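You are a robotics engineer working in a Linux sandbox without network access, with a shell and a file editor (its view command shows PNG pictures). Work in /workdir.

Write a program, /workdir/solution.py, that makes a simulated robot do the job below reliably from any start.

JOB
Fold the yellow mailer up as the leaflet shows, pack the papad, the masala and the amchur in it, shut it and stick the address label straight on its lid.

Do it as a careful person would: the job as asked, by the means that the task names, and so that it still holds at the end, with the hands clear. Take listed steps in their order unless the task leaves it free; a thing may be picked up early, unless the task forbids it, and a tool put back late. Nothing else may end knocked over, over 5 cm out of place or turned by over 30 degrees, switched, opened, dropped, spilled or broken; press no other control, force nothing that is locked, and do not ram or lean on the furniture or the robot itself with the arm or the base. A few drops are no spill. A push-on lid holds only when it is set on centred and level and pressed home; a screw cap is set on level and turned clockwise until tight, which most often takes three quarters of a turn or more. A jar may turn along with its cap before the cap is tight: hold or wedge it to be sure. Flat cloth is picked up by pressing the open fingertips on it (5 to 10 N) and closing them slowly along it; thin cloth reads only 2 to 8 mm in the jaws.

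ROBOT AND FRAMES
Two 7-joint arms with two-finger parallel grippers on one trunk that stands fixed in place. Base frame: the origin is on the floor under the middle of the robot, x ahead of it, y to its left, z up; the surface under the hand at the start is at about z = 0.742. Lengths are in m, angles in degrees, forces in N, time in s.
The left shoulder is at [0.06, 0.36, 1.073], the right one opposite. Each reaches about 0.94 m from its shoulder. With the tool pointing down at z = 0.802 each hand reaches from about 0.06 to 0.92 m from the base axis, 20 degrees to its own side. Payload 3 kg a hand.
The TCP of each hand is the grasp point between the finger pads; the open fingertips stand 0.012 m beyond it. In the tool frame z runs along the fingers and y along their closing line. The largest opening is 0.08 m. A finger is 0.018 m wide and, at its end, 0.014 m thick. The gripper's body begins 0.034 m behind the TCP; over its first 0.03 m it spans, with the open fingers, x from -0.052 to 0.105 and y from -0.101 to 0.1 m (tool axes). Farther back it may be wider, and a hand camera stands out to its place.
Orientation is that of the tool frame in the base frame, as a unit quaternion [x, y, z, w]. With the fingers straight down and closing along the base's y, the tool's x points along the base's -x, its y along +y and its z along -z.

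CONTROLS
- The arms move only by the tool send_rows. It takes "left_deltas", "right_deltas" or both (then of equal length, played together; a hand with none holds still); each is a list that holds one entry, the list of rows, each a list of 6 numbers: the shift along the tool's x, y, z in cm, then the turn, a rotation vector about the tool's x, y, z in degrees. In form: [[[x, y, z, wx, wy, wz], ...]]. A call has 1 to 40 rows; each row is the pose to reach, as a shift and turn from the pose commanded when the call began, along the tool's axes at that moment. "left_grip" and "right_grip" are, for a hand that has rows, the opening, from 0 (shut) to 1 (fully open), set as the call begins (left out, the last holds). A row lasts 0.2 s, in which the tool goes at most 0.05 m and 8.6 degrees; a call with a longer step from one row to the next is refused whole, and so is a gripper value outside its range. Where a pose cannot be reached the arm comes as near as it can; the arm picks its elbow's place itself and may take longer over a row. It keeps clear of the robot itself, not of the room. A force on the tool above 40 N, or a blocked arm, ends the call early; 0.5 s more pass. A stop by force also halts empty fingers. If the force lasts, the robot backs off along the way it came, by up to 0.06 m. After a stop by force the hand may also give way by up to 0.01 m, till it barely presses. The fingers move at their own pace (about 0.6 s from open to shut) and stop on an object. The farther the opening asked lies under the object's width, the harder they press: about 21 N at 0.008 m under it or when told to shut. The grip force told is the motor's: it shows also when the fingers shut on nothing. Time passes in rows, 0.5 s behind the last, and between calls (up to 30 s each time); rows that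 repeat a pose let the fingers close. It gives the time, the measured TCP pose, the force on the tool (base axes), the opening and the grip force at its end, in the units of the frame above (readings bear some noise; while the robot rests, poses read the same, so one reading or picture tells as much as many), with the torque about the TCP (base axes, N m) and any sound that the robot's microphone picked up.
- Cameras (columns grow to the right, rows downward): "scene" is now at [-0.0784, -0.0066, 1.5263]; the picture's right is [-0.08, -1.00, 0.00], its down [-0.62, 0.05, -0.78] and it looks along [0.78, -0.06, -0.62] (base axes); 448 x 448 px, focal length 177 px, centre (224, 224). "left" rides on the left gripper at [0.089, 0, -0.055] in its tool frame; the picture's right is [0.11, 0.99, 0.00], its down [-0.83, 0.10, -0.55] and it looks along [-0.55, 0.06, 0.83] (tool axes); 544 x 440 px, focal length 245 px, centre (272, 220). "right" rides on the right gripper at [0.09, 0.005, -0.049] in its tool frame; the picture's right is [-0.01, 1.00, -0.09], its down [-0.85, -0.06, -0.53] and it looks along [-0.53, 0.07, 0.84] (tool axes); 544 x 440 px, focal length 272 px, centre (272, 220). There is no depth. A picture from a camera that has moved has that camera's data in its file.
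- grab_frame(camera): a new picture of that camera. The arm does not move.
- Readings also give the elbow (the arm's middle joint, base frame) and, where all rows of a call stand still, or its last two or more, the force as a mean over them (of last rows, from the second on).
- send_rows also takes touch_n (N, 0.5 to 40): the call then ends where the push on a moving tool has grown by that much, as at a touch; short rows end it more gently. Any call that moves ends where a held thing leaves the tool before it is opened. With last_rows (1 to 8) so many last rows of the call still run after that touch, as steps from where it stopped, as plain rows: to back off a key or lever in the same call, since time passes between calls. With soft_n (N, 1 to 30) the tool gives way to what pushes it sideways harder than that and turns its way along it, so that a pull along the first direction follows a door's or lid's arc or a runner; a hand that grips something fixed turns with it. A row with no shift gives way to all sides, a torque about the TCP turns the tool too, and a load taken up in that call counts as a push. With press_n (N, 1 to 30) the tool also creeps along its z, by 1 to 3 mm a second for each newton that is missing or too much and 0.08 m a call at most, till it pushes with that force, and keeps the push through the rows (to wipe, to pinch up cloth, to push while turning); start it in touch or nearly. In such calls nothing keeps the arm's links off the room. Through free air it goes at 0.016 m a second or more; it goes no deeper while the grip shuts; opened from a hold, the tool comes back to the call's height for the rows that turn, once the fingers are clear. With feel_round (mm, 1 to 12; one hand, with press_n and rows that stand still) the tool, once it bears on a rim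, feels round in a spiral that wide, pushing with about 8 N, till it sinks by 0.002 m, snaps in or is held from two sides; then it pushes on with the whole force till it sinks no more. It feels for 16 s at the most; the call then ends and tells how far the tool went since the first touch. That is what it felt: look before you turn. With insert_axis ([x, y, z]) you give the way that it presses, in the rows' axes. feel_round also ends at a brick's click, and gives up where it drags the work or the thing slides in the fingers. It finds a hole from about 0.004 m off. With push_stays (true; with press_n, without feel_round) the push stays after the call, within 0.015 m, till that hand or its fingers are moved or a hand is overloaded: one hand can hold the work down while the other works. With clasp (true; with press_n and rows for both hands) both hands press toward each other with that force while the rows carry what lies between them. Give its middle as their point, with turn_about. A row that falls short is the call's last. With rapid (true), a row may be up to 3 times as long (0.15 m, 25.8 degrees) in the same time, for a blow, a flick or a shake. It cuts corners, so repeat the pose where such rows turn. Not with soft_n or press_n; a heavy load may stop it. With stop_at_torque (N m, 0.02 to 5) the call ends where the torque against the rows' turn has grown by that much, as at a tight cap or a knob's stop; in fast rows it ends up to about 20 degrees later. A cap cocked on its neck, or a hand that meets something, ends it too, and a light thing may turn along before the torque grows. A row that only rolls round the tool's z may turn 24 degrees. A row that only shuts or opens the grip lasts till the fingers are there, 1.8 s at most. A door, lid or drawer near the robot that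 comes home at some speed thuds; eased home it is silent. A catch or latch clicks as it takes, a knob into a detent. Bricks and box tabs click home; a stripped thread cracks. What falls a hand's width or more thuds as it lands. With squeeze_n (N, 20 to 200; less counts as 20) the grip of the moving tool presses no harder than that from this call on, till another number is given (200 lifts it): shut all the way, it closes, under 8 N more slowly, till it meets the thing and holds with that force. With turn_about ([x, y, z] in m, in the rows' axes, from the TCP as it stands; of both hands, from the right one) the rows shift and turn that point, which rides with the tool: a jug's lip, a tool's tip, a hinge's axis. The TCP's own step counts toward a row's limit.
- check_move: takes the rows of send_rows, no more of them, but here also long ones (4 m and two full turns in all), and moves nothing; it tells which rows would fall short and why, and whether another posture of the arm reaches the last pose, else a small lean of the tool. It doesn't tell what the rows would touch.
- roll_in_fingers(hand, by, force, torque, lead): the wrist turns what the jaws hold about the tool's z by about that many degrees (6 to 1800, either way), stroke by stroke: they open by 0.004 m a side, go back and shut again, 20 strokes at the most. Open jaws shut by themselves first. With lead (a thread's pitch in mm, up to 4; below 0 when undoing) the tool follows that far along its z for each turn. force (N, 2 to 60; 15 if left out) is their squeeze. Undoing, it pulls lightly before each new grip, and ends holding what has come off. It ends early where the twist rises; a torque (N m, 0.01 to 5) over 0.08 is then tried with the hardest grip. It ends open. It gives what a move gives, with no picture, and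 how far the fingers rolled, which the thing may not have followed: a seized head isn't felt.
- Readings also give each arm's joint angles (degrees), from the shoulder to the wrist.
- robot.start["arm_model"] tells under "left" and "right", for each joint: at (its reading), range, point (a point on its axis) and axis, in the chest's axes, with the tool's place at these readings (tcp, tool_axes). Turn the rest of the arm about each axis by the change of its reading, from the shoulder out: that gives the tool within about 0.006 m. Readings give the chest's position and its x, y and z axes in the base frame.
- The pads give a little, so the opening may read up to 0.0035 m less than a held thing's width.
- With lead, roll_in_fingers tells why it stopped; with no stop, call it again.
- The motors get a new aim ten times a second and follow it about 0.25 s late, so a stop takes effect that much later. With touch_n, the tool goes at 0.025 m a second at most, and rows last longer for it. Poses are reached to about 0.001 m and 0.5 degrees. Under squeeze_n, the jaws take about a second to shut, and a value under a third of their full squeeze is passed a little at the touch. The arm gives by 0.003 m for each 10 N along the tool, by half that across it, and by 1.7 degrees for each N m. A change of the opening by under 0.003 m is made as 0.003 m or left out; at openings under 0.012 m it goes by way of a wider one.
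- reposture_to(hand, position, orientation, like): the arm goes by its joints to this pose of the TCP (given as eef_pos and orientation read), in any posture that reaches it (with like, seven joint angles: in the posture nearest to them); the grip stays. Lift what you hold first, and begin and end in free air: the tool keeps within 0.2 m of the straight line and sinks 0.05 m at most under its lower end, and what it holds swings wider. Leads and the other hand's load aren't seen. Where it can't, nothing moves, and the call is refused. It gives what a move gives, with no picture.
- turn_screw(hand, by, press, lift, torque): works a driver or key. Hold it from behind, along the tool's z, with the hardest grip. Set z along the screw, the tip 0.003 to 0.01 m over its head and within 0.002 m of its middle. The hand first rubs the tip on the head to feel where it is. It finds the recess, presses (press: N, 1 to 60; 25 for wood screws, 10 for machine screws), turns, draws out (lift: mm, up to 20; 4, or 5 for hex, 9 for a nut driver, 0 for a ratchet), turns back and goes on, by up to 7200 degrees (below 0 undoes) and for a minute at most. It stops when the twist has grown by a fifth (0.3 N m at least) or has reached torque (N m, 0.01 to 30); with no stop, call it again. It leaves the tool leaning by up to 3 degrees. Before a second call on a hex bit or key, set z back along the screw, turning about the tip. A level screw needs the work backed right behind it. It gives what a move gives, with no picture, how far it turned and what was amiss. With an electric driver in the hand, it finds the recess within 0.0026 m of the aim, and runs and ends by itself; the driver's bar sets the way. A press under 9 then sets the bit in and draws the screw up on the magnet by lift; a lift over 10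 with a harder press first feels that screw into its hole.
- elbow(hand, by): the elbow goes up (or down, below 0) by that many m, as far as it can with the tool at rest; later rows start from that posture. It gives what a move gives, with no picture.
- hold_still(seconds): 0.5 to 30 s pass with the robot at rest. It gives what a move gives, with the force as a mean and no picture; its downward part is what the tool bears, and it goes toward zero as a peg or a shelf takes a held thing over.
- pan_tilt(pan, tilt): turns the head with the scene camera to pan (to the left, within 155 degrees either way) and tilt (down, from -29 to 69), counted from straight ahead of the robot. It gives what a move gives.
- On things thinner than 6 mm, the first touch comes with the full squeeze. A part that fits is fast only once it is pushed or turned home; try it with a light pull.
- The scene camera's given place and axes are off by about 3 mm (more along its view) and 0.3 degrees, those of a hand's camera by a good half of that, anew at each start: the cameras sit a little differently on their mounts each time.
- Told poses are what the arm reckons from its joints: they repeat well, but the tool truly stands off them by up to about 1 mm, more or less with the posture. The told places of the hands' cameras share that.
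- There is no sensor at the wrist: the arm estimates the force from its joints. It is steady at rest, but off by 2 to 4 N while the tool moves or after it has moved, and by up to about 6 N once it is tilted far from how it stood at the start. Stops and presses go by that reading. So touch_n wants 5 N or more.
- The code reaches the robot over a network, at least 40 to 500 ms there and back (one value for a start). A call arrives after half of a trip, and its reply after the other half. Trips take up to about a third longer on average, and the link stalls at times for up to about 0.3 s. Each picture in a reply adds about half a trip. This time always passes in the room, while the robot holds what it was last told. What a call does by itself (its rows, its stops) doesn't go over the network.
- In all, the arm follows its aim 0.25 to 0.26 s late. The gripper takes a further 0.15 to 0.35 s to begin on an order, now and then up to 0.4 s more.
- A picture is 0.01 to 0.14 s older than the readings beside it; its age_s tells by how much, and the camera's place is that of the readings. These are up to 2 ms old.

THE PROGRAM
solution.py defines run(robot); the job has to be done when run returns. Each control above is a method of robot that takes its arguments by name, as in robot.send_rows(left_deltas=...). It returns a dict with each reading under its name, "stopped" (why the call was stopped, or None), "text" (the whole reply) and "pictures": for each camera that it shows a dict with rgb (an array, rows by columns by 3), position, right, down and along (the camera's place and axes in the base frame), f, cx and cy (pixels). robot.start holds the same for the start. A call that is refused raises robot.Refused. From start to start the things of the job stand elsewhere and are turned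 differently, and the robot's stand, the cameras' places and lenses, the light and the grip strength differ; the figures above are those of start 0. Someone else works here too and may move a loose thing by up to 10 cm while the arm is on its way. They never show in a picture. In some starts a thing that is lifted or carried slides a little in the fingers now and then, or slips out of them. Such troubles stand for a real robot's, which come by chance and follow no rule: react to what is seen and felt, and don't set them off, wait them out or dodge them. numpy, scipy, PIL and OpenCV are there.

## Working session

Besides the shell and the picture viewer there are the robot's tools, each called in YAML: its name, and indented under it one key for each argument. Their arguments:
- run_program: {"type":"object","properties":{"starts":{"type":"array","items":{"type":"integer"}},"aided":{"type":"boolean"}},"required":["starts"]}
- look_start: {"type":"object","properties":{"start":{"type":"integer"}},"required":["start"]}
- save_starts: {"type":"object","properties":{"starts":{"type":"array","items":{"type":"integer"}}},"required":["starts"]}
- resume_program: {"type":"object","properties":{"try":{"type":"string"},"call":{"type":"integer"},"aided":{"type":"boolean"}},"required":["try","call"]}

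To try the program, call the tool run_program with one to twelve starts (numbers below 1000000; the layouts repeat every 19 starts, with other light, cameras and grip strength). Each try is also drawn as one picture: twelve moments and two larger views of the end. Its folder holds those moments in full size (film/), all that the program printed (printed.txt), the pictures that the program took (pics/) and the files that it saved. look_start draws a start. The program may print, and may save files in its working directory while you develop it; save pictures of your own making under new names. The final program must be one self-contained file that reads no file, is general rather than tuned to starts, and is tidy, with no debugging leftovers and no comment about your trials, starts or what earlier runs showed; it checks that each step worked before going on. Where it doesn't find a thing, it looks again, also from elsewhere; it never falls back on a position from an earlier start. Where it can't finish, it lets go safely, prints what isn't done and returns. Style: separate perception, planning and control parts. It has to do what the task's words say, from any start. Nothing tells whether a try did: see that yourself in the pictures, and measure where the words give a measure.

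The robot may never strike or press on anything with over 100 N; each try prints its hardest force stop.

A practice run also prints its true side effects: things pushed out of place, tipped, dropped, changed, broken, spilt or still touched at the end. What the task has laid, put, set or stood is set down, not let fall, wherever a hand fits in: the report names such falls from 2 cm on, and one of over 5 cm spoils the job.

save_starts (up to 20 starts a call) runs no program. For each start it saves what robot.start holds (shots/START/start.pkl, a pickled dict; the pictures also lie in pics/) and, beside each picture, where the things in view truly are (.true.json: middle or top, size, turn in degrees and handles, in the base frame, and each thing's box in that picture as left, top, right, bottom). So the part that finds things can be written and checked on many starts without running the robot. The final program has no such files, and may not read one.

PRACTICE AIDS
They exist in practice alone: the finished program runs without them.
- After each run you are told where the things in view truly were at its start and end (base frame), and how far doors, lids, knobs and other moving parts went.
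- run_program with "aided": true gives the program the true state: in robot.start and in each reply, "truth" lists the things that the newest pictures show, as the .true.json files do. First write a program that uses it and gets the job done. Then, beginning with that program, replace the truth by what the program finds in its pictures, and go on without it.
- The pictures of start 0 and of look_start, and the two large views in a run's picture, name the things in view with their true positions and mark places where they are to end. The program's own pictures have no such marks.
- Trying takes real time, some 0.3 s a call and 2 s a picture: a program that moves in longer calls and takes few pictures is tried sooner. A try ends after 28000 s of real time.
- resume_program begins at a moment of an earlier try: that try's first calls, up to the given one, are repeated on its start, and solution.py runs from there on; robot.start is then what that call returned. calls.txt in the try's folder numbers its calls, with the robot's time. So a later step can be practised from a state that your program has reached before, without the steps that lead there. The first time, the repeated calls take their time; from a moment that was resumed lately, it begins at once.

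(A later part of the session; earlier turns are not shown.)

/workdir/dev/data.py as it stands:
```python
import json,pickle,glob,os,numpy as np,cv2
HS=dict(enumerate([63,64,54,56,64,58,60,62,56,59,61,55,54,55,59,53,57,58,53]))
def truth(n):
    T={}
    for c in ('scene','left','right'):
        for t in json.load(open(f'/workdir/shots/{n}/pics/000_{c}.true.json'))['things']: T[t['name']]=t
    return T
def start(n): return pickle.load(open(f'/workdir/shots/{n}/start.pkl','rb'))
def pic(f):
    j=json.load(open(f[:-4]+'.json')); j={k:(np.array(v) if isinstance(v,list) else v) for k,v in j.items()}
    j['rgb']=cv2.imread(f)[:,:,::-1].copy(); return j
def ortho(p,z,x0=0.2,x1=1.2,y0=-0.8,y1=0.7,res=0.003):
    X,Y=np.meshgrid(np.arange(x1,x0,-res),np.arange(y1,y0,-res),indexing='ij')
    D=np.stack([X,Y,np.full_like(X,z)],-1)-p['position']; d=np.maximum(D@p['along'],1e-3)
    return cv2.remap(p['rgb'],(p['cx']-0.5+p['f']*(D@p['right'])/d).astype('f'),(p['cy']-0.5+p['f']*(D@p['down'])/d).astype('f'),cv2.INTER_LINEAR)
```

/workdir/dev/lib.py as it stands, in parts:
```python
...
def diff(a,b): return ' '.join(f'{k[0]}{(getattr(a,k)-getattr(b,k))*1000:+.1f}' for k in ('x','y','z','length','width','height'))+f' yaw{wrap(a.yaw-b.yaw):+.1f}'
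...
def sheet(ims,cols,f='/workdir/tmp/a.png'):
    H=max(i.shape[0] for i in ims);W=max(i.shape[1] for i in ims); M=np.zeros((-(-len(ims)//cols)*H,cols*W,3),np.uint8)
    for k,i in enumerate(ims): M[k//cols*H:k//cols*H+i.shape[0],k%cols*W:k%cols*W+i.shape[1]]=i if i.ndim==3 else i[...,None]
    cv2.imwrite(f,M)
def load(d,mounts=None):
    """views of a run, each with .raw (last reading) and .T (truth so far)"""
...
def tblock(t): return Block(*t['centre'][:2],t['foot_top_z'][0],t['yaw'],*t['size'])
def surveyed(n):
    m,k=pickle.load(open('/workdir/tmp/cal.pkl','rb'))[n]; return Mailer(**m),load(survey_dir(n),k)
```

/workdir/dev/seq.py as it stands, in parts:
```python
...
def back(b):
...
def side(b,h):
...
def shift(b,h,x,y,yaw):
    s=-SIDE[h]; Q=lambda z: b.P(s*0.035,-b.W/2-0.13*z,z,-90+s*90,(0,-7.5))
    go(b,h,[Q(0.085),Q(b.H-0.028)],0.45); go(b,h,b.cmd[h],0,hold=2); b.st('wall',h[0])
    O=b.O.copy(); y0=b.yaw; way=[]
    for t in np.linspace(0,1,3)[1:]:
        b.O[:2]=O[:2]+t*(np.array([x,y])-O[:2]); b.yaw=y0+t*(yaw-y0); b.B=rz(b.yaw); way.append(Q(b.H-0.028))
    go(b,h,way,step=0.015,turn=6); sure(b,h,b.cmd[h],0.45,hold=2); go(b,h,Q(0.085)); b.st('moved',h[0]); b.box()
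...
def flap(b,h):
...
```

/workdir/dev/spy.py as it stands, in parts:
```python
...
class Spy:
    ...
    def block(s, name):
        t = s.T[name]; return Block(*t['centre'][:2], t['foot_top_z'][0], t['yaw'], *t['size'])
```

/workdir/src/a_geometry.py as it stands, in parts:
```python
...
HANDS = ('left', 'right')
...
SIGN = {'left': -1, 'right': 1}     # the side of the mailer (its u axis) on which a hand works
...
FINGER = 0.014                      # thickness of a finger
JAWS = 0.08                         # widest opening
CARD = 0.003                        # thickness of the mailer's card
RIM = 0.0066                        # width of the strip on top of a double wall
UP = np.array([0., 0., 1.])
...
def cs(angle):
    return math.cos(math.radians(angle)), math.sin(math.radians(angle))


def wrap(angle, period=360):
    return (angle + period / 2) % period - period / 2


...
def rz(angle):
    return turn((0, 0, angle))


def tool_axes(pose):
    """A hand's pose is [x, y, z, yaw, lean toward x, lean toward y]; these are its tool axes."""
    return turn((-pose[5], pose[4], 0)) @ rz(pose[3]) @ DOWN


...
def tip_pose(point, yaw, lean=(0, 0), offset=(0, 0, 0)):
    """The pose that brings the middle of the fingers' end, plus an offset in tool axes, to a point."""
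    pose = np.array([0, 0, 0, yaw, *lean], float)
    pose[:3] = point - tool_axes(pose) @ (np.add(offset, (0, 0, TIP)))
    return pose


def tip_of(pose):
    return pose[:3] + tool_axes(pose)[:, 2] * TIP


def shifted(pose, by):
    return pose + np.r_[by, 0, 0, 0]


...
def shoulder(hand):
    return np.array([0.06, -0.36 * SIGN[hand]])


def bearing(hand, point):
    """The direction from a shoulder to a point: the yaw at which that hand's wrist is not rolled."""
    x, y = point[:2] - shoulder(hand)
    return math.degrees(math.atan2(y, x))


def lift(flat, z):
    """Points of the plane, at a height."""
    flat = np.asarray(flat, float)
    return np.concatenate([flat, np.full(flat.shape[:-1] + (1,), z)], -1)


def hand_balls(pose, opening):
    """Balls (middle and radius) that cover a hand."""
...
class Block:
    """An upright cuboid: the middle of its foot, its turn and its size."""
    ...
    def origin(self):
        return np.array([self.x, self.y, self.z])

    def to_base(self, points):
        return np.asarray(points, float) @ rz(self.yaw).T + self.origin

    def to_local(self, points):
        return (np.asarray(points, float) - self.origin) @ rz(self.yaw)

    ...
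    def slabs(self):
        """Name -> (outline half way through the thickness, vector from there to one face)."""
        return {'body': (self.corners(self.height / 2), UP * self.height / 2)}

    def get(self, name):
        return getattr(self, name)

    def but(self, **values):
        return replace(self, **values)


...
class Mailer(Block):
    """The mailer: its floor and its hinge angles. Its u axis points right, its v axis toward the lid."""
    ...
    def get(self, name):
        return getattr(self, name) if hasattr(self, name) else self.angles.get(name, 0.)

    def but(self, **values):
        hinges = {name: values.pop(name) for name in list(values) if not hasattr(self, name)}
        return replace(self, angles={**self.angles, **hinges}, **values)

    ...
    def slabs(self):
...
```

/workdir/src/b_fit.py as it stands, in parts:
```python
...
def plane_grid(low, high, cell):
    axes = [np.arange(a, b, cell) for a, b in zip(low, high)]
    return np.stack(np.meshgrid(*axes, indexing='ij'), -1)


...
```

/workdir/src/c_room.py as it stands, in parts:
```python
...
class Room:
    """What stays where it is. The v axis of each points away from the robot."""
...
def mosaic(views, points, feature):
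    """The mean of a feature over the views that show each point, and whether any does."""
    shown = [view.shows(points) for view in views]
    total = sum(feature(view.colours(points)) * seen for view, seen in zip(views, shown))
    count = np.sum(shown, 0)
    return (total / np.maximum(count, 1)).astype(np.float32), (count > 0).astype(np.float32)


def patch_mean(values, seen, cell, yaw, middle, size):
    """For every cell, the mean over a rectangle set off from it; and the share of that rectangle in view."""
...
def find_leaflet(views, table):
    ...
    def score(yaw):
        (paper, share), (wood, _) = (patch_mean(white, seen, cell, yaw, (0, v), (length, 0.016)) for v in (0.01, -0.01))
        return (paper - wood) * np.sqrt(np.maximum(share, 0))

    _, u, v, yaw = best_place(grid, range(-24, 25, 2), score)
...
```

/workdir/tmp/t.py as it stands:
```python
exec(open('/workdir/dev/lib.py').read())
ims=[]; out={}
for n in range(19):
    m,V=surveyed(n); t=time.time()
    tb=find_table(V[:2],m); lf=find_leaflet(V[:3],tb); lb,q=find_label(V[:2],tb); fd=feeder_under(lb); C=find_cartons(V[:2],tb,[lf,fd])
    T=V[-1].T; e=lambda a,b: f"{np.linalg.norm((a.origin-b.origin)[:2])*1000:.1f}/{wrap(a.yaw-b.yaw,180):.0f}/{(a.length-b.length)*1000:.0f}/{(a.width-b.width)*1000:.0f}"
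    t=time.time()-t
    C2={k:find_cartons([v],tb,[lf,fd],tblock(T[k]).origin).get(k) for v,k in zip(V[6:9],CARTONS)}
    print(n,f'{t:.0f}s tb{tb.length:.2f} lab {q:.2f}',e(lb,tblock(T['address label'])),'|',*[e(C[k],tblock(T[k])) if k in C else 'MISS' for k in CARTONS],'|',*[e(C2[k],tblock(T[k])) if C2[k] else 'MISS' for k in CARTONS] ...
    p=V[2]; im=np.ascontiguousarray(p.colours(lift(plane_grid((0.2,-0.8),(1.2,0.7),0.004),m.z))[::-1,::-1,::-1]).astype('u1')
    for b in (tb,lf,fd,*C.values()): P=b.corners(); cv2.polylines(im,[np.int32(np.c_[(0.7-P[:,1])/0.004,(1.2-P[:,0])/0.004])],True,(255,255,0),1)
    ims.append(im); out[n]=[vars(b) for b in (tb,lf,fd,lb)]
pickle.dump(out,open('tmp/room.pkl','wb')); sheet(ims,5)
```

View /workdir/tmp/a.png

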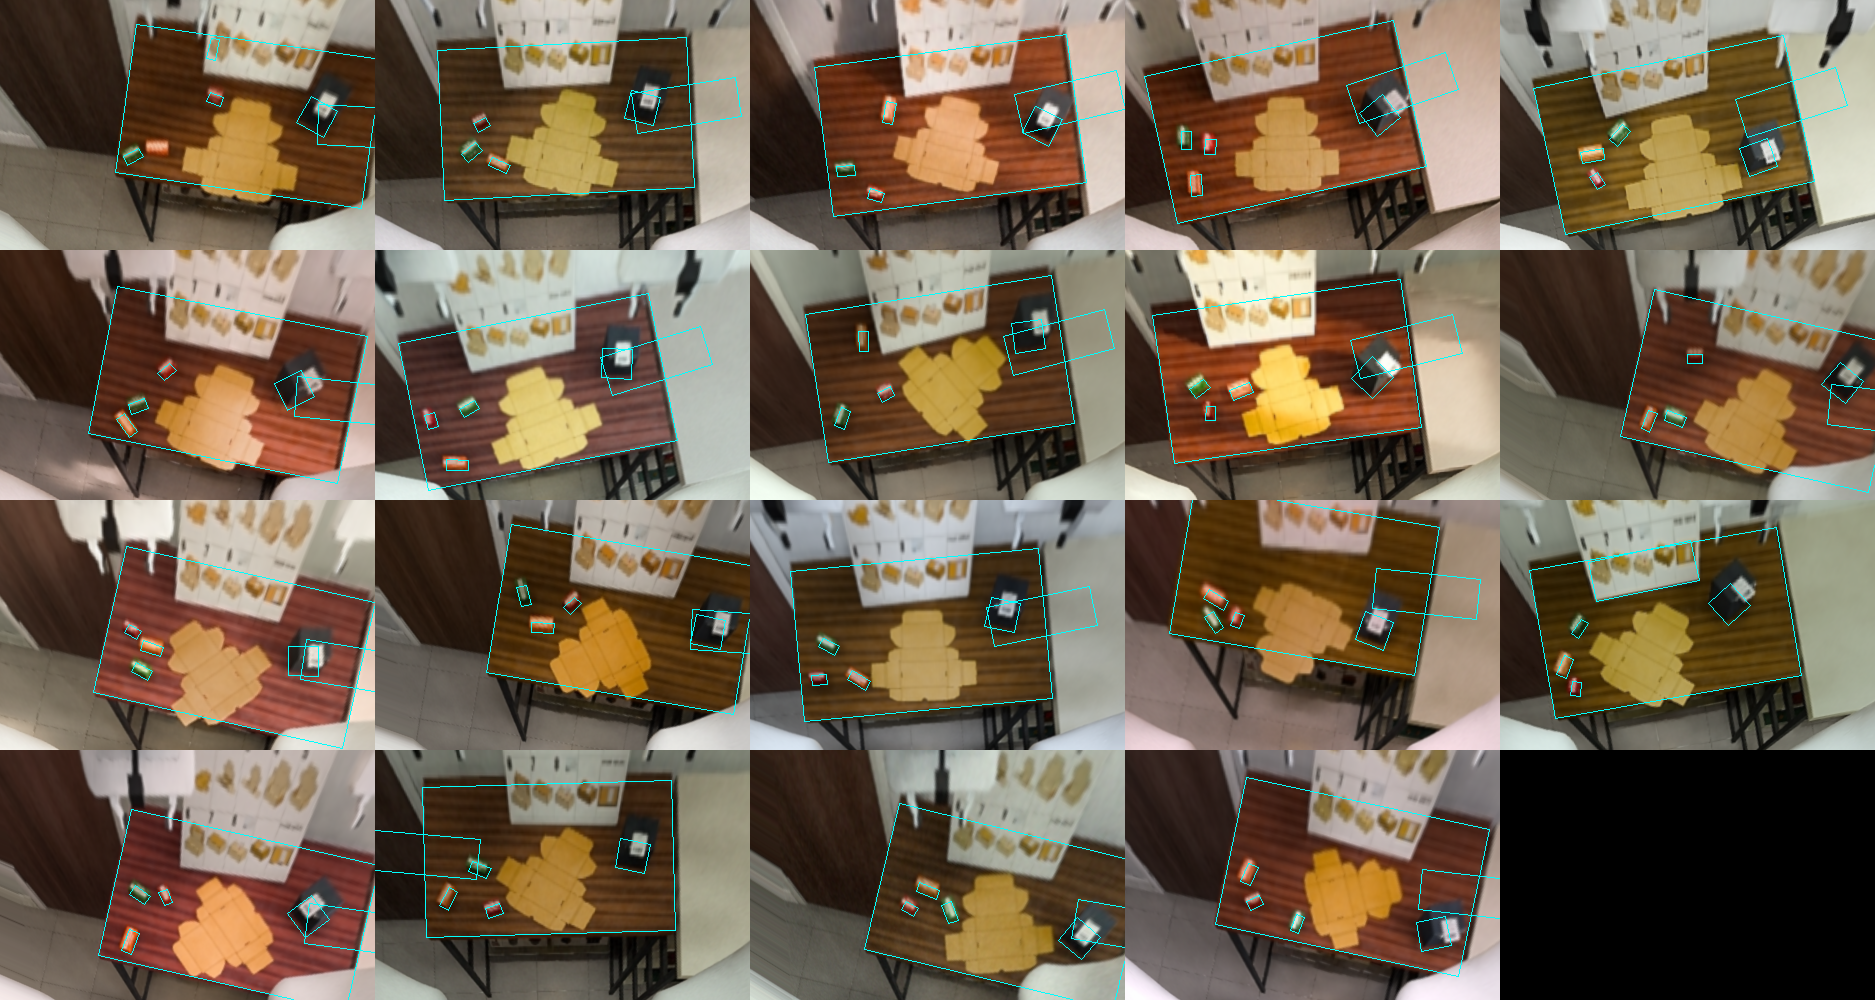

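```bash
cd /workdir && python3 - <<'E'
s=open('src/c_room.py').read()
s=s.replace('''        (paper, share), (wood, _) = (patch_mean(white, seen, cell, yaw, (0, v), (length, 0.016)) for v in (0.01, -0.01))
        return (paper - wood) * np.sqrt(np.maximum(share, 0))
''','''        paper, wood = (patch_mean(white, seen, cell, yaw, (0, v), (length, 0.016)) for v in (0.01, -0.01))
        return (paper[0] - wood[0]) * np.minimum(paper[1], wood[1])
''')
open('src/c_room.py','w').write(s)
E
python3 tmp/t.py | cut -c1-90 | head -2; cat > tmp/g.py <<'E'
exec(open('/workdir/dev/lib.py').read())
R=pickle.load(open('tmp/room.pkl','rb')); ims=[]
for n in range(19):
    m,V=surveyed(n); tb,lf,fd,lb=[Block(**b) for b in R[n]]
    g=plane_grid((-0.23,-0.02),(0.23,0.29),0.00125)
    P=lambda a,d=0: lf.to_base(np.stack([g[...,0],d-0.08+g[...,1]*cs(a)[1],g[...,1]*cs(a)[0]],-1))
    def sc(a):
        p=P(a)[::4,::4]; w,s=mosaic([V[0],V[1],V[3],V[9]],p,whiteness); w2,s2=mosaic(V[2:3],p,whiteness); k=s*s2>0; return np.corrcoef(w[k],w2[k])[0,1]
    a=max(range(5,60,2),key=sc)
    fe=tb.to_base([0,-0.3,0])
    print(n,'front mid',fe[:2].round(2),'yaw',round(tb.yaw),'leaf',(tb.to_local(lf.origin)[:2]+[0,0.22]).round(2),round(lf.yaw-tb.yaw),'lean',a,'feeder',(tb.to_local(fd.origin)[:2]+[0,.3]).round(2),round(fd.yaw-tb.yaw))
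    im=np.stack([mosaic([V[0],V[1],V[3],V[9]],P(a),lambda c:c[...,k])[0] for k in (2,1,0)],-1).transpose(1,0,2)[::-1][110:]; ims.append(im.astype('u1'))
sheet(ims,5)
E
python3 tmp/g.py
```

```text
0 3s tb1.00 lab 0.81 0.1/0/0/0 | 0.5/-1/1/0 1.5/1/-1/2 0.6/0/1/1 | 0.6/-1/-1/-1 1.0/0/-0/1
1 3s tb1.00 lab 0.93 0.7/0/0/0 | 0.4/0/-0/0 1.8/1/-1/1 0.7/0/-0/1 | 1.2/0/-1/-1 0.2/0/-0/0
0 front mid [ 0.44 -0.25] yaw -98 leaf [0.01 0.44] 0 lean 29 feeder [0.27 0.34] -21
1 front mid [ 0.42 -0.08] yaw -87 leaf [-0.02  0.43] 0 lean 29 feeder [0.31 0.33] -17
2 front mid [ 0.4  -0.14] yaw -82 leaf [0.05 0.43] 0 lean 29 feeder [0.36 0.25] -35
3 front mid [ 0.42 -0.01] yaw -77 leaf [-0.04  0.43] -2 lean 31 feeder [0.37 0.24] 26
4 front mid [ 0.37 -0.06] yaw -78 leaf [-0.04  0.43] 4 lean 29 feeder [0.31 0.14] 8
5 front mid [ 0.37 -0.15] yaw -101 leaf [-0.06  0.43] 0 lean 29 feeder [0.27 0.33] 38
6 front mid [ 0.34 -0.01] yaw -79 leaf [-0.04  0.43] 2 lean 29 feeder [0.33 0.35] -14
7 front mid [ 0.43 -0.11] yaw -81 leaf [-0.    0.41] 6 lean 31 feeder [0.37 0.37] -1
8 front mid [0.42 0.01] yaw -82 leaf [-0.08  0.43] -2 lean 29 feeder [0.33 0.23] 37
9 front mid [ 0.34 -0.28] yaw -103 leaf [0.   0.43] 0 lean 29 feeder [0.31 0.4 ] -27
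10 front mid [ 0.32 -0.17] yaw -103 leaf [-0.06  0.43] 0 lean 29 feeder [0.28 0.31] 12
11 front mid [ 0.43 -0.24] yaw -100 leaf [-0.02  0.41] 0 lean 29 feeder [0.35 0.31] -1
12 front mid [ 0.36 -0.01] yaw -85 leaf [-0.01  0.44] 0 lean 29 feeder [0.33 0.35] -18
13 front mid [0.58 0.03] yaw -100 leaf [0.02 0.42] 6 lean 27 feeder [0.31 0.15] -12
14 front mid [ 0.41 -0.01] yaw -80 leaf [-0.05  0.44] 2 lean 27 feeder [0.26 0.33] 32
15 front mid [ 0.27 -0.19] yaw -103 leaf [-0.07  0.43] 4 lean 31 feeder [0.28 0.34] -40
16 front mid [ 0.46 -0.  ] yaw -88 leaf [0.06 0.43] -2 lean 29 feeder [0.33 0.3 ] -12
17 front mid [ 0.28 -0.26] yaw -104 leaf [-0.07  0.43] 4 lean 29 feeder [0.31 0.24] -27
18 front mid [ 0.4  -0.15] yaw -102 leaf [0.01 0.42] -4 lean 29 feeder [0.37 0.14] 23
```

View /workdir/tmp/a.png

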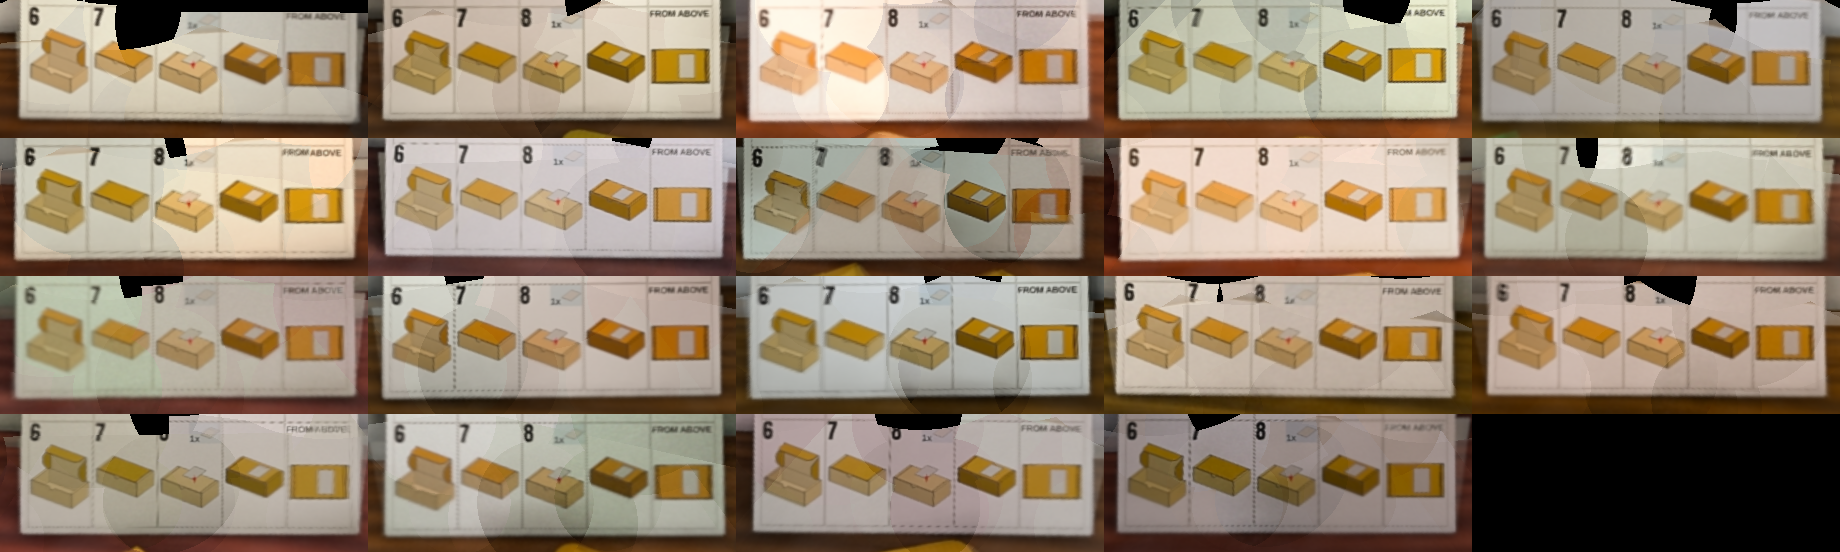

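```bash
cd /workdir && cat > src/d_1folds.py <<'E'


# ======================================================================================
# Planning
# ======================================================================================

BACK_OF_FINGER = JAWS / 2 + FINGER      # from the tool's axis to the back of a wide open finger
SIDE_OPENING = 0.044                    # the jaws while a side wall is rolled
SIDE_V = -0.022                         # where along a side wall the fingers work, clear of the lid


def at(block, point, twist=0, lean=(0, 0), offset=(0, 0, 0)):
    """The hand pose for a point of a block's frame. With no twist, the hand's camera is on the block's near side."""
    return tip_pose(block.to_base(point), block.yaw + 90 + twist, rz(block.yaw)[:2, :2] @ lean, offset)


def nudged(block, pose, u=0., v=0., z=0.):
    return shifted(pose, rz(block.yaw) @ (u, v, z))


def between(corners, weights):
    """Evenly spread values from corner to corner, one for each weighted unit of change."""
    values = []
    for start, end in zip(corners, corners[1:]):
        count = math.ceil(np.abs(np.subtract(end, start))[:len(weights)] @ weights)
        values += list(np.linspace(start, end, max(count, 1) + 1)[1:])
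    return values


def watch_pose(box, hand):
    s = SIGN[hand]
    return at(box, (s * 0.15, -0.07, 0.25), s * 55, (s * 10, -6))


def standby_pose(box, hand):
    return at(box, (SIGN[hand] * 0.22, -0.03, 0.11))


def floor_hold(box, hand, u):
    """Holds the floor down while the other hand raises the front or the back wall."""
    return at(box, (u, 0.015, 0.0045), 0, (0, 15)) if hand == 'left' else at(box, (u, -0.012, CARD), 0, (0, 3))


def crease_hold(box, hand):
    """One finger on the floor, near the back wall, and one on the side panel."""
    return at(box, (SIGN[hand] * (box.length / 2 + 0.026), box.width / 2 - 0.047, CARD))


def panel_hold(box, hand, twist=70, lean=0):
    s = SIGN[hand]
    return at(box, (s * (box.length / 2 + box.height + 0.03), 0, CARD + lean / 1e4), s * twist, (s * lean, 0))


def wall_hold(box, hand, u, back):
    """One finger on the top edge of the front wall, the hand leaning out of the way."""
    s, v = SIGN[hand], -box.width / 2 - min(box.height * cs(box.get('front'))[0] + 0.002, 0.007)
    return at(box, (s * u, v, box.height), s * 30, (s * 16, -back), (0, s * JAWS / 2, 0))


def pry_pose(box, hinge, out, twist, angle, radius, z=0.):
    """The back of a finger against a panel's free edge, `radius` from its hinge."""
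    (c, s), out = cs(angle), np.array(out, float)
    point = (*(hinge + out * (radius * c + CARD / 2 * s)), CARD / 2 * (1 - c) + radius * s + z)
    return at(box, point, twist, -out, (0, -BACK_OF_FINGER, 0))


def front_pry(box):
    return (lambda *where: pry_pose(box, (0.035, -box.width / 2), (0, -1), 90, *where)), box.height - 0.0015


def front_pose(box, angle):
    """The back of a finger under the front wall, which stands at this angle."""
    (c, s), radius = cs(angle), box.height - 0.0015
    radius, overlap = (radius, np.clip(radius * s - 0.001, 0, 0.012)) if angle <= 90 else (radius - 0.012, 0)
    out = radius * c + CARD / 2 * s - 0.0025 * max(c, 0)
    return at(box, (0.06, -box.width / 2 - out, CARD / 2 * (1 - c) + radius * s), 90,
              (np.clip((angle - 10) / 4, 0, 15), 1), (0, -BACK_OF_FINGER, -overlap))


def back_lever(box):
    """The back wall is raised by the far edge of the left wing: that place's u, and its distance from the hinge."""
    return -box.length / 2 - 0.009, box.height + box.width - 0.0175


def back_pry(box):
    u, radius = back_lever(box)
    return (lambda *where: pry_pose(box, (u, box.width / 2), (0, 1), -71, *where)), radius


def back_pose(box, angle):
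    (c, s), (u, radius) = cs(angle), back_lever(box)
    radius, overlap = (radius, np.interp(angle, (50, 80), (0.005, 0.014))) if angle <= 90 else (radius - 0.014, 0)
    point = (u, box.width / 2 + radius * c + CARD / 2 * s - 0.002 * max(c, 0),
             max(0.001, CARD / 2 * (1 - c) + radius * s - overlap))
    lean = -np.clip(angle - 8, 0, 25), np.clip((angle - 10) * 0.6, 0, 15) - 1
    return at(box, point, -71 - min(19, angle / 4), lean, (0, -BACK_OF_FINGER, 0))


def ear_pose(box, hand, wall, angle):
    """The back of a finger against an ear of the front or back wall."""
    s, t, overlap = SIGN[hand], 1 if wall == 'back' else -1, 0.012
    out, up = cs(np.interp(angle, (-12, 15), (np.clip(box.get(wall) - 2, 74, 87), 87)))
    upward, inward, sideways = np.array([0, t * out, up]), np.array([0, -t * up, out]), np.array([s, 0., 0.])
    c, sine = cs(angle)
    along, normal = sideways * c + inward * sine, inward * c - sideways * sine
    point = (np.array([s * (box.length / 2 - 0.0033), t * box.width / 2, CARD / 2]) - normal * CARD / 2
             + upward * (0.69 * box.height - 0.0135 - t * 0.0025) + along * (0.45 * box.width - overlap * (angle >= 90)))
    twist = s * t * np.interp(angle, (15, 55), (35, 0))
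    lean = np.interp(angle, (15, 55), (30, 22)) * np.array(cs(twist - 90)) * (t > 0)
    return at(box, point, twist, lean, (-t * (0.009 - overlap * (angle < 90)), s * BACK_OF_FINGER, -0.002))


def side_pose(box, hand, hinge, outer=0, curl=0, overlap=0., bite=0., lean=-1):
    """The inner finger at the free edge of a side panel whose outer wall stands at `outer`, its inner wall at
    `curl` to that. The finger first pushes with its back, then with its end, and at last pulls with its pad."""
    s, slope, radius = SIGN[hand], outer + curl, box.height - 0.002
    c, sine = cs(slope)
    if slope <= 90 - lean:
        offset = (0, s * (SIDE_OPENING / 2 + FINGER), -overlap)
    elif slope <= 180 - lean:
        radius, offset = radius - overlap, (0, s * (SIDE_OPENING / 2 + FINGER), 0)
    else:
        radius, offset = radius - overlap - FINGER, (0, s * SIDE_OPENING / 2, 0)
    u, z = (np.array([hinge - bite, CARD / 2]) + box.height * np.array(cs(outer)) + RIM * np.array(cs(outer + curl / 2))
            + CARD / 2 * np.array([sine, -c]) + radius * np.array([c, sine]))
    return at(box, (s * u, SIDE_V, z), 0, (s * lean, 0), offset)


def side_strokes(box, hand, hinge):
    """Raises the inner panel, then the outer wall under it, and rolls the inner panel over into the box."""
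    strokes = [
        [(0, 0, 0, .003, -1), (0, 2, 0, .003, -1), (0, 6, 0, .003, -1), (0, 25, .001, .003, -1),
         (0, 40, .002, .0025, -1), (0, 56, .004, .0015, 14), (0, 78, .013, 0, 16)],
        [(45, 76, .013, 0, 14)], [(90, 76, .013, 0, 8)], [(90, 90, .011, 0, 0)], [(90, 115, .007, 0, 0)],
        [(90, 140, -.002, 0, 0)]]
    strokes = [before[-1:] + stroke for before, stroke in zip([[]] + strokes, strokes)]
    return [[side_pose(box, hand, hinge, *values) for values in between(stroke, (1 / 6, 1 / 9))] for stroke in strokes]


def lock_pose(box, hand, u, z, lean=0):
    """Astride a double wall, with the palm `z` above it; the lean swings the fingertips outward."""
    return at(box, (u, SIDE_V, box.height + z), 0, (-SIGN[hand] * lean, 0), (0, 0, -0.047))


def wing_pose(box, hand, angle, gap=0.):
    (c, sine), s, radius = cs(angle), SIGN[hand], box.height - 0.017
    point = (s * (box.length / 2 - 0.011 + radius * c + (CARD / 2 + gap) * sine),
             box.width / 2 - 0.002 - radius * sine + (CARD / 2 + gap) * c, box.height + 0.052)
    return at(box, point, 0, (s * 35, -np.interp(angle, (30, 90), (0, 8))),
              (0.008 * np.clip((90 - angle) / 10, -1, 1), s * BACK_OF_FINGER, 0))


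def flap_point(box, lid, flap, radius):
    """The v and z of a point on the outside of the tuck flap."""
    (c, s), reach = cs(lid), box.width - 0.0033
    knee = np.array([box.width / 2 - reach * s, box.height + CARD / 2 + reach * c])
    c, s = cs(lid + flap)
    return knee + radius * np.array([-s, c]) + CARD / 2 * np.array([c, s])


def flap_pose(box, lid, flap, above=0.):
    """Shut fingers on the flap's edge, then on its back."""
    length = 0.9 * box.height
    radius, across = (length, 0.002) if lid + flap <= 90 else (length - 0.016, -FINGER)
    v, z = flap_point(box, lid, flap, radius)
    return at(box, (0.025, v, z + above), 90, (0, -np.interp(lid + flap, (95, 160), (0, 15))), (0, across, 0))


def flap_way(box, *corners):
    return [flap_pose(box, *values) for values in between(corners, (0.2, 0.1))]


def knee_pose(box, lid, flap, opening, above=0.):
    """The jaws astride the crease between lid and flap, the near pad on the flap."""
    v, z = flap_point(box, lid, flap, 0.032)
    return at(box, (0, v, z + above), 90, (0, -np.interp(lid, (25, 65), (0, 25))), (0, opening / 2, 0))


def tuck_way(box, opening):
    """Slides the flap down behind the front wall while the far finger brings the lid down."""
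    return [at(box, (0, v - box.width / 2, box.height + z), 90, (0, -lean), (0, opening / 2, 0))
            for lean, v, z in ((22, 0.006, 0.004), (12, -0.001, 0.003), (4, -0.002, 0.003), (0, -0.002, 0.001))]


def working_poses(box):
    """The poses that take the hands farthest from the mailer, or nearest to the table: (hand, pose, opening)."""
    poses = [('left', floor_hold(box, 'left', 0), JAWS), ('right', panel_hold(box, 'right', 90, 10), JAWS),
             ('right', flap_pose(box, 2, 0), 0), ('left', nudged(box, back_pose(box, 2), v=0.02), JAWS)]
    poses += [('right', front_pose(box, angle), JAWS) for angle in (5, 145)]
    poses += [('left', back_pose(box, angle), JAWS) for angle in (20, 35, 150)]
    for hand, s in SIGN.items():
        poses += [(hand, pose, JAWS) for pose in (
            wall_hold(box, hand, 0.07, 18), nudged(box, wing_pose(box, hand, 0, 0.012), u=s * 0.035),
            ear_pose(box, hand, 'back', 20), ear_pose(box, hand, 'back', 140),
            *(nudged(box, ear_pose(box, hand, wall, angle), u=s * out)
              for wall in ('front', 'back') for angle, out in ((-12, 0.045), (66, 0.07))))]
        poses += [(hand, side_pose(box, hand, box.length / 2, *values), SIDE_OPENING)
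                  for values in ((0, 0, 0, -0.007), (0, 56, 0.004, 0, 14))]
    return poses
E
cat > src/d_2layout.py <<'E'


PIVOT = np.array([0, 0.03, 0])          # the point of the blank about which it is dragged round
NEAREST, FARTHEST = 0.35, 0.765         # comfortable level distances of a wrist from its shoulder


def shortfall(value, wanted):
    return np.maximum(wanted - value, 0)


def strain(hand, wrists):
    """How far wrist places lie outside the comfortable range of an arm."""
    distance = np.linalg.norm(wrists[..., :2] - shoulder(hand), axis=-1)
    return shortfall(distance, NEAREST) + shortfall(FARTHEST, distance)


def wrist_of(pose):
    return pose[:3] - 0.207 * tool_axes(pose)[:, 2]


def ball_gap(block, balls):
    above = balls[..., 2] - block.z - block.height
    return (np.where(above > 0, np.hypot(np.maximum(block.gap(balls), 0), above), block.gap(balls)) - balls[..., 3]).min(-1)


def room_gap(room, balls):
    """The room that sets of balls leave to the feeder and to the leaflet, which leans back."""
    sheared = balls.copy()
    sheared[..., :2] -= 0.5 * (balls[..., 2:3] - room.table.z) * rz(room.leaflet.yaw)[:2, 1]
    return np.minimum(ball_gap(room.feeder, balls), ball_gap(room.leaflet, sheared))


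def set_out(places, points):
    """Points (or balls) given about the origin, at each of many places [x, y, yaw]."""
    c, s = np.cos(np.radians(places[..., 2:])), np.sin(np.radians(places[..., 2:]))
    out = np.broadcast_to(points, places.shape[:-1] + points.shape).copy()
    out[..., 0] = places[..., :1] + c * points[:, 0] - s * points[:, 1]
    out[..., 1] = places[..., 1:2] + s * points[:, 0] + c * points[:, 1]
    return out


def blank_balls(box, filled):
    """The flat blank about the origin, as points on its outline and, if filled, all over it."""
    outlines = [outline for outline, _ in replace(box, x=0, y=0, yaw=0, angles={}).slabs().values()]
    points = np.vstack([np.linspace(outline, np.roll(outline, 1, 0), 4, endpoint=False).reshape(-1, 3) for outline in outlines])
    points = points[np.argsort(-np.linalg.norm((points - PIVOT)[:, :2], axis=1))]
    points = points[np.unique(np.round(points / 0.025), axis=0, return_index=True)[1]]
    if filled:
        return lift(np.vstack([points] + [outline.mean(0) for outline in outlines]), 0)
    return lift(points[np.linalg.norm((points - PIVOT)[:, :2], axis=1) > 0.135], 0)


def work_balls(box):
    """What the blank and the working hands take up about the origin."""
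    balls = np.vstack([hand_balls(pose, opening) for _, pose, opening in working_poses(box.but(x=0, y=0, yaw=0))])
    return np.vstack([balls, blank_balls(box, True)])


def plan_stations(box, room, cartons):
    """Places [x, y, yaw] of the mailer at which all the work can be done, the best first."""
    box = box.but(x=0, y=0, yaw=0, front=82, back=82)
    spots = room.table.to_base(lift(plane_grid((-0.3, -0.23), (0.2, -0.05), 0.01), 0)).reshape(-1, 3)[:, :2]
    places = np.vstack([lift(spots, yaw) for yaw in range(-90, -54, 5)])
    cost = ((places[:, 2] + 75) / 15) ** 2 + ((places[:, 0] - 0.56) / 0.1) ** 2 + (places[:, 1] / 0.15) ** 2
    for hand in HANDS:
        wrists = np.array([wrist_of(pose) for worker, pose, _ in working_poses(box) if worker == hand])
        cost += (strain(hand, set_out(places, wrists)).max(1) / 0.015) ** 2
    pressed = [tip_of(panel_hold(box, 'right')) + (0, v, 0) for v in (-0.04, 0.04)] + [(-box.length / 2 - 0.07, 0, 0)]
    cost += (shortfall(-room.table.gap(set_out(places, np.vstack([box.corners(), pressed]))).max(1), 0.035) / 0.01) ** 2
    places, cost = places[np.argsort(cost)[:2000]], np.sort(cost)[:2000]
    balls = set_out(places, work_balls(box))
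    cost += (shortfall(room_gap(room, balls), 0.03) / 0.008) ** 2
    cost += sum(1.0 * (ball_gap(carton, balls) < 0.02) for carton in cartons.values())
    return places[np.argsort(cost)], np.sort(cost)


def plan_drag(box, station, room, cartons):
    """The places [x, y, yaw] through which the flat blank goes to its station: shift, turn, shift."""
    start, goal = box.to_base(PIVOT)[:2], set_out(station, PIVOT[None])[0, :2]
    spots = np.vstack([np.linspace(start, goal, 5), plane_grid(np.minimum(start, goal) - 0.1,
                                                               np.maximum(start, goal) + 0.1, 0.025).reshape(-1, 2)])
    change = wrap(station[2] - box.yaw)
    turns = [change] + [change - math.copysign(360, change)] * int(abs(change) > 130)
    corners = np.array([[(*start, 0), (*spot, first * angle), (*spot, second * angle), (*goal, angle)]
                        for spot in spots for angle in turns
                        for first, second in ((0, 0), (0.5, 0.5), (1, 1), (0, 1), (0, 0.6), (0.3, 0.7))]) + (0, 0, box.yaw)
    ways = np.concatenate([np.linspace(corners[:, k], corners[:, k + 1], 9, axis=1)[:, 1:] for k in range(3)], 1)
    balls = set_out(ways, blank_balls(box, False) - np.r_[PIVOT, 0])
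    cost = np.linalg.norm(np.diff(corners, axis=1) * (1, 1, 0.003), axis=-1).sum(1) / 0.1
    cost += ((shortfall(room_gap(room, balls), 0.025) / 0.005) ** 2).mean(1)
    cost += ((shortfall(-room.table.gap(ways), 0.11) / 0.01) ** 2).mean(1)
    cost += sum(1.5 * (ball_gap(carton, balls).min(1) < 0.012) for carton in cartons.values())
    way = ways[cost.argmin()]
    return np.c_[set_out(way, -PIVOT[None])[:, 0, :2], way[:, 2]]


def drag_poses(box, way, height):
    """Both hands' poses, pressing on the blank either side of its pivot, as it goes along a way."""
    across = np.array([*cs(-90 - (box.yaw + way[-1, 2]) / 2), 0])
    twist = math.degrees(math.atan2(across[1], across[0]))
    twist -= 360 * round((box.yaw + 90 + twist) / 360)
    return {hand: [at(box.but(x=x, y=y, yaw=yaw), PIVOT + s * 0.1 * across + UP * height, twist + s * 90, s * 10 * across[:2])
                   for x, y, yaw in way] for hand, s in SIGN.items()}


def grip_pose(carton, hand):
    """The jaws across a carton's width, the wrist near the middle of its roll."""
    easy = bearing(hand, carton.origin) + 20 * SIGN[hand]
    yaw = easy + wrap(carton.yaw - easy, 180)
    along = np.array([*cs(yaw), 0])
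    return tip_pose(carton.origin - 0.008 * along + UP * (carton.height - 0.0105), yaw, -6 * along[:2])


def grip_cost(carton, hand, room, others):
    pose = grip_pose(carton, hand)
    balls = hand_balls(pose, carton.width + 0.024)
    gap = min([room_gap(room, balls)] + [ball_gap(other, balls) for other in others])
    return (strain(hand, wrist_of(pose)) / 0.02) ** 2 + (shortfall(gap, 0.005) / 0.005) ** 2


def plan_parking(carton, room, others, taken):
    """Where to put a carton so that it is clear of the balls `taken`: (cost, hand, place)."""
    spots = room.table.to_base(lift(plane_grid((-0.48, -0.28), (0.48, 0.28), 0.015), 0)).reshape(-1, 3)
    options = []
    for hand in HANDS:
        reach = (strain(hand, wrist_of(grip_pose(carton, hand))) / 0.02) ** 2
        near = spots[(strain(hand, spots) == 0) & (room.table.gap(spots) < -0.04)]
        near = near[(np.linalg.norm(near[:, None] - taken[:, :3], axis=-1) - taken[:, 3]).min(1) > 0.04]
        for x, y, _ in near:
            for twist in (-45, 0, 45, 90):
                place = carton.but(x=x, y=y, yaw=room.table.yaw + twist)
                tight = shortfall(min(ball_gap(place, taken), -room.table.gap(place.corners()).max() + 0.01), 0.03)
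                if tight < 0.018:
                    far = np.linalg.norm(place.origin - carton.origin) / 0.3
                    options.append((reach + far + (tight / 0.008) ** 2, hand, place))
    options = sorted(options, key=lambda option: option[0])
    best = (math.inf, None, None)
    for cost, hand, place in options:
        if cost < best[0]:
            apart = min([other.gap(np.vstack([place.corners(), place.origin])).min() for other in others] + [1])
            best = min(best, (cost + grip_cost(place, hand, room, others) + (shortfall(apart, 0.04) / 0.008) ** 2, hand, place),
                       key=lambda option: option[0])
    return best


def plan_layout(box, room, cartons):
    """The station, and the cartons to be put out of the way first: (station, [(name, hand, place)])."""
    stations, costs = plan_stations(box, room, cartons)
    plans = []
    while len(stations) and len(plans) < 4 and not any(plan[0] < costs[0] + 3 for plan in plans):
        station, cost, moves, lying = stations[0], costs[0], [], dict(cartons)
        swept = set_out(plan_drag(box, station, room, cartons), blank_balls(box, True) - (0, 0, 0, 0.008))
        taken = np.vstack([swept.reshape(-1, 4), set_out(station, work_balls(box.but(front=82, back=82)))])
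        taken = taken[taken[:, 2] - taken[:, 3] < box.z + 0.05]
        for name, carton in cartons.items():
            if ball_gap(carton, taken) < 0.02:
                extra, hand, lying[name] = plan_parking(carton, room, [lying[key] for key in lying if key != name], taken)
                cost += extra
                if hand is None:
                    break
                moves.append((name, hand, lying[name]))
        plans.append((cost, station, moves))
        distinct = np.linalg.norm((stations - station) * (1, 1, 0.004), axis=1) > 0.05
        stations, costs = stations[distinct], costs[distinct]
    return min(plans, key=lambda plan: plan[0])
E
sed -i 's/\[a-d\]_\*/[a-d]_*/' dev/lib.py; cat > tmp/g.py <<'E'
exec(open('/workdir/dev/lib.py').read())
R=pickle.load(open('tmp/room.pkl','rb')); ims=[]
for n in range(19):
    m=Mailer(**pickle.load(open('tmp/cal.pkl','rb'))[n][0]); tb,lf,fd,lb=[Block(**b) for b in R[n]]; room=Room(tb,lf,fd); T=truth(n); C={k:tblock(T[k]) for k in CARTONS}; t=time.time()
    cost,st,moves=plan_layout(m,room,C); t=time.time()-t; way=plan_drag(m,st,room,C); s=m.but(x=st[0],y=st[1],yaw=st[2],front=82,back=82)
    d={h:[np.linalg.norm(wrist_of(p)[:2]-shoulder(h)) for w,p,_ in working_poses(s) if w==h] for h in HANDS}
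    B=set_out(st,work_balls(s))
    print(n,f'{t:.0f}s cost {cost:.1f}',st.round(2),f'gap {room_gap(room,B)*1000:.0f} drag {room_gap(room,set_out(way,blank_balls(m,False))).min()*1000:.0f} edge {-tb.gap(s.corners()).max()*1000:.0f}',*[f'{min(v):.2f}-{max(v):.2f}' for v in d.values()],[(k[0],h[0]) for k,h,_ in moves])
    im=np.zeros((240,375,3),'u1'); px=lambda P: np.int32(np.c_[(0.7-P[:,1])/0.004,(1.12-P[:,0])/0.004])
    for b in B:
        if b[3]>0 and b[2]-b[3]<m.z+0.08: cv2.circle(im,tuple(px(b[None])[0]),int(b[3]/0.004),(50,50,50),-1)
    for b in B:
        if b[3]>0 and b[2]-b[3]<m.z+0.03: cv2.circle(im,tuple(px(b[None])[0]),int(b[3]/0.004),(130,80,80),-1)
    for p in px(set_out(way,blank_balls(m,False)).reshape(-1,4)): cv2.circle(im,tuple(p),0,(0,110,110))
    for mm,c in ((m,(0,120,160)),(s.but(front=0,back=0),(0,255,255))):
        for o,_ in mm.slabs().values(): cv2.polylines(im,[px(o)],True,c,1)
    for b in (tb,lf,fd,*C.values()): cv2.polylines(im,[px(b.corners())],True,(255,255,255),1)
    for k,h,p in moves: cv2.polylines(im,[px(p.corners()),px(np.array([p.origin,C[k].origin]))],True,(0,255,0),1)
    cv2.putText(im,str(n),(5,20),0,0.6,(0,255,0),1); ims.append(im)
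sheet(ims,5)
E
rm -f tmp/a.png; python3 tmp/g.py
```

```text
0 20s cost 7.2 [  0.6   -0.07 -65.  ] gap 59 drag 49 edge 34 0.44-0.76 0.44-0.74 [('p', 'r'), ('m', 'l'), ('a', 'r')]
1 5s cost 3.1 [ 5.3e-01  3.0e-02 -7.5e+01] gap 32 drag 21 edge 38 0.34-0.72 0.43-0.65 [('p', 'l'), ('m', 'l')]
2 5s cost 2.8 [ 5.4e-01 -2.0e-02 -7.5e+01] gap 30 drag 22 edge 87 0.38-0.72 0.42-0.63 [('p', 'l'), ('a', 'r')]
3 2s cost 6.6 [  0.55   0.07 -60.  ] gap 18 drag 26 edge 63 0.32-0.66 0.49-0.73 []
4 6s cost 53.5 [ 5.2e-01  2.0e-02 -6.5e+01] gap -26 drag -23 edge 95 0.33-0.67 0.42-0.68 [('m', 'l'), ('a', 'l')]
5 22s cost 5.6 [ 5.1e-01 -5.0e-02 -8.0e+01] gap 30 drag 42 edge 34 0.37-0.73 0.38-0.59 [('p', 'l'), ('m', 'l'), ('a', 'r')]
6 2s cost 16.9 [ 4.6e-01 -7.0e-02 -7.5e+01] gap 1 drag 40 edge 53 0.34-0.67 0.33-0.56 []
7 5s cost 5.1 [ 5.2e-01 -2.0e-02 -7.0e+01] gap 18 drag 18 edge 29 0.35-0.71 0.39-0.64 [('p', 'l'), ('a', 'l')]
8 6s cost 13.0 [  0.53   0.23 -80.  ] gap 16 drag 28 edge 84 0.33-0.71 0.54-0.77 [('p', 'l'), ('m', 'l'), ('a', 'l')]
9 32s cost 7.0 [  0.52  -0.11 -75.  ] gap 63 drag 30 edge 53 0.42-0.76 0.36-0.62 [('p', 'l'), ('m', 'r'), ('a', 'r')]
10 7s cost 5.3 [ 4.9e-01 -6.0e-02 -7.5e+01] gap 27 drag 27 edge 52 0.36-0.70 0.35-0.58 [('p', 'r'), ('m', 'l')]
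11 23s cost 9.9 [  0.57  -0.11 -70.  ] gap 42 drag 42 edge 30 0.45-0.77 0.41-0.69 [('p', 'l'), ('m', 'l'), ('a', 'r')]
12 4s cost 7.1 [ 4.6e-01 -4.0e-02 -8.0e+01] gap 15 drag 45 edge 41 0.33-0.68 0.35-0.55 [('p', 'l')]
13 5s cost 73.5 [  0.68   0.11 -75.  ] gap 15 drag 19 edge -3 0.47-0.84 0.61-0.81 [('m', 'l'), ('a', 'l')]
14 3s cost 1.0 [ 5.1e-01 -6.0e-02 -7.5e+01] gap 27 drag 36 edge 29 0.37-0.72 0.37-0.61 []
15 10s cost 12.1 [ 5.0e-01  7.0e-02 -8.5e+01] gap 25 drag 19 edge 90 0.33-0.71 0.40-0.64 [('p', 'r'), ('m', 'r'), ('a', 'r')]
16 4s cost 3.0 [ 5.5e-01  8.0e-02 -8.5e+01] gap 30 drag 24 edge 29 0.37-0.77 0.46-0.69 [('a', 'l')]
17 19s cost 8.1 [ 4.9e-01 -5.0e-02 -7.5e+01] gap 32 drag 17 edge 57 0.34-0.70 0.36-0.58 [('p', 'r'), ('m', 'r'), ('a', 'l')]
18 5s cost 5.0 [ 5.6e-01 -1.0e-02 -7.5e+01] gap 62 drag 25 edge 45 0.39-0.75 0.45-0.66 [('m', 'l'), ('a', 'r')]
```

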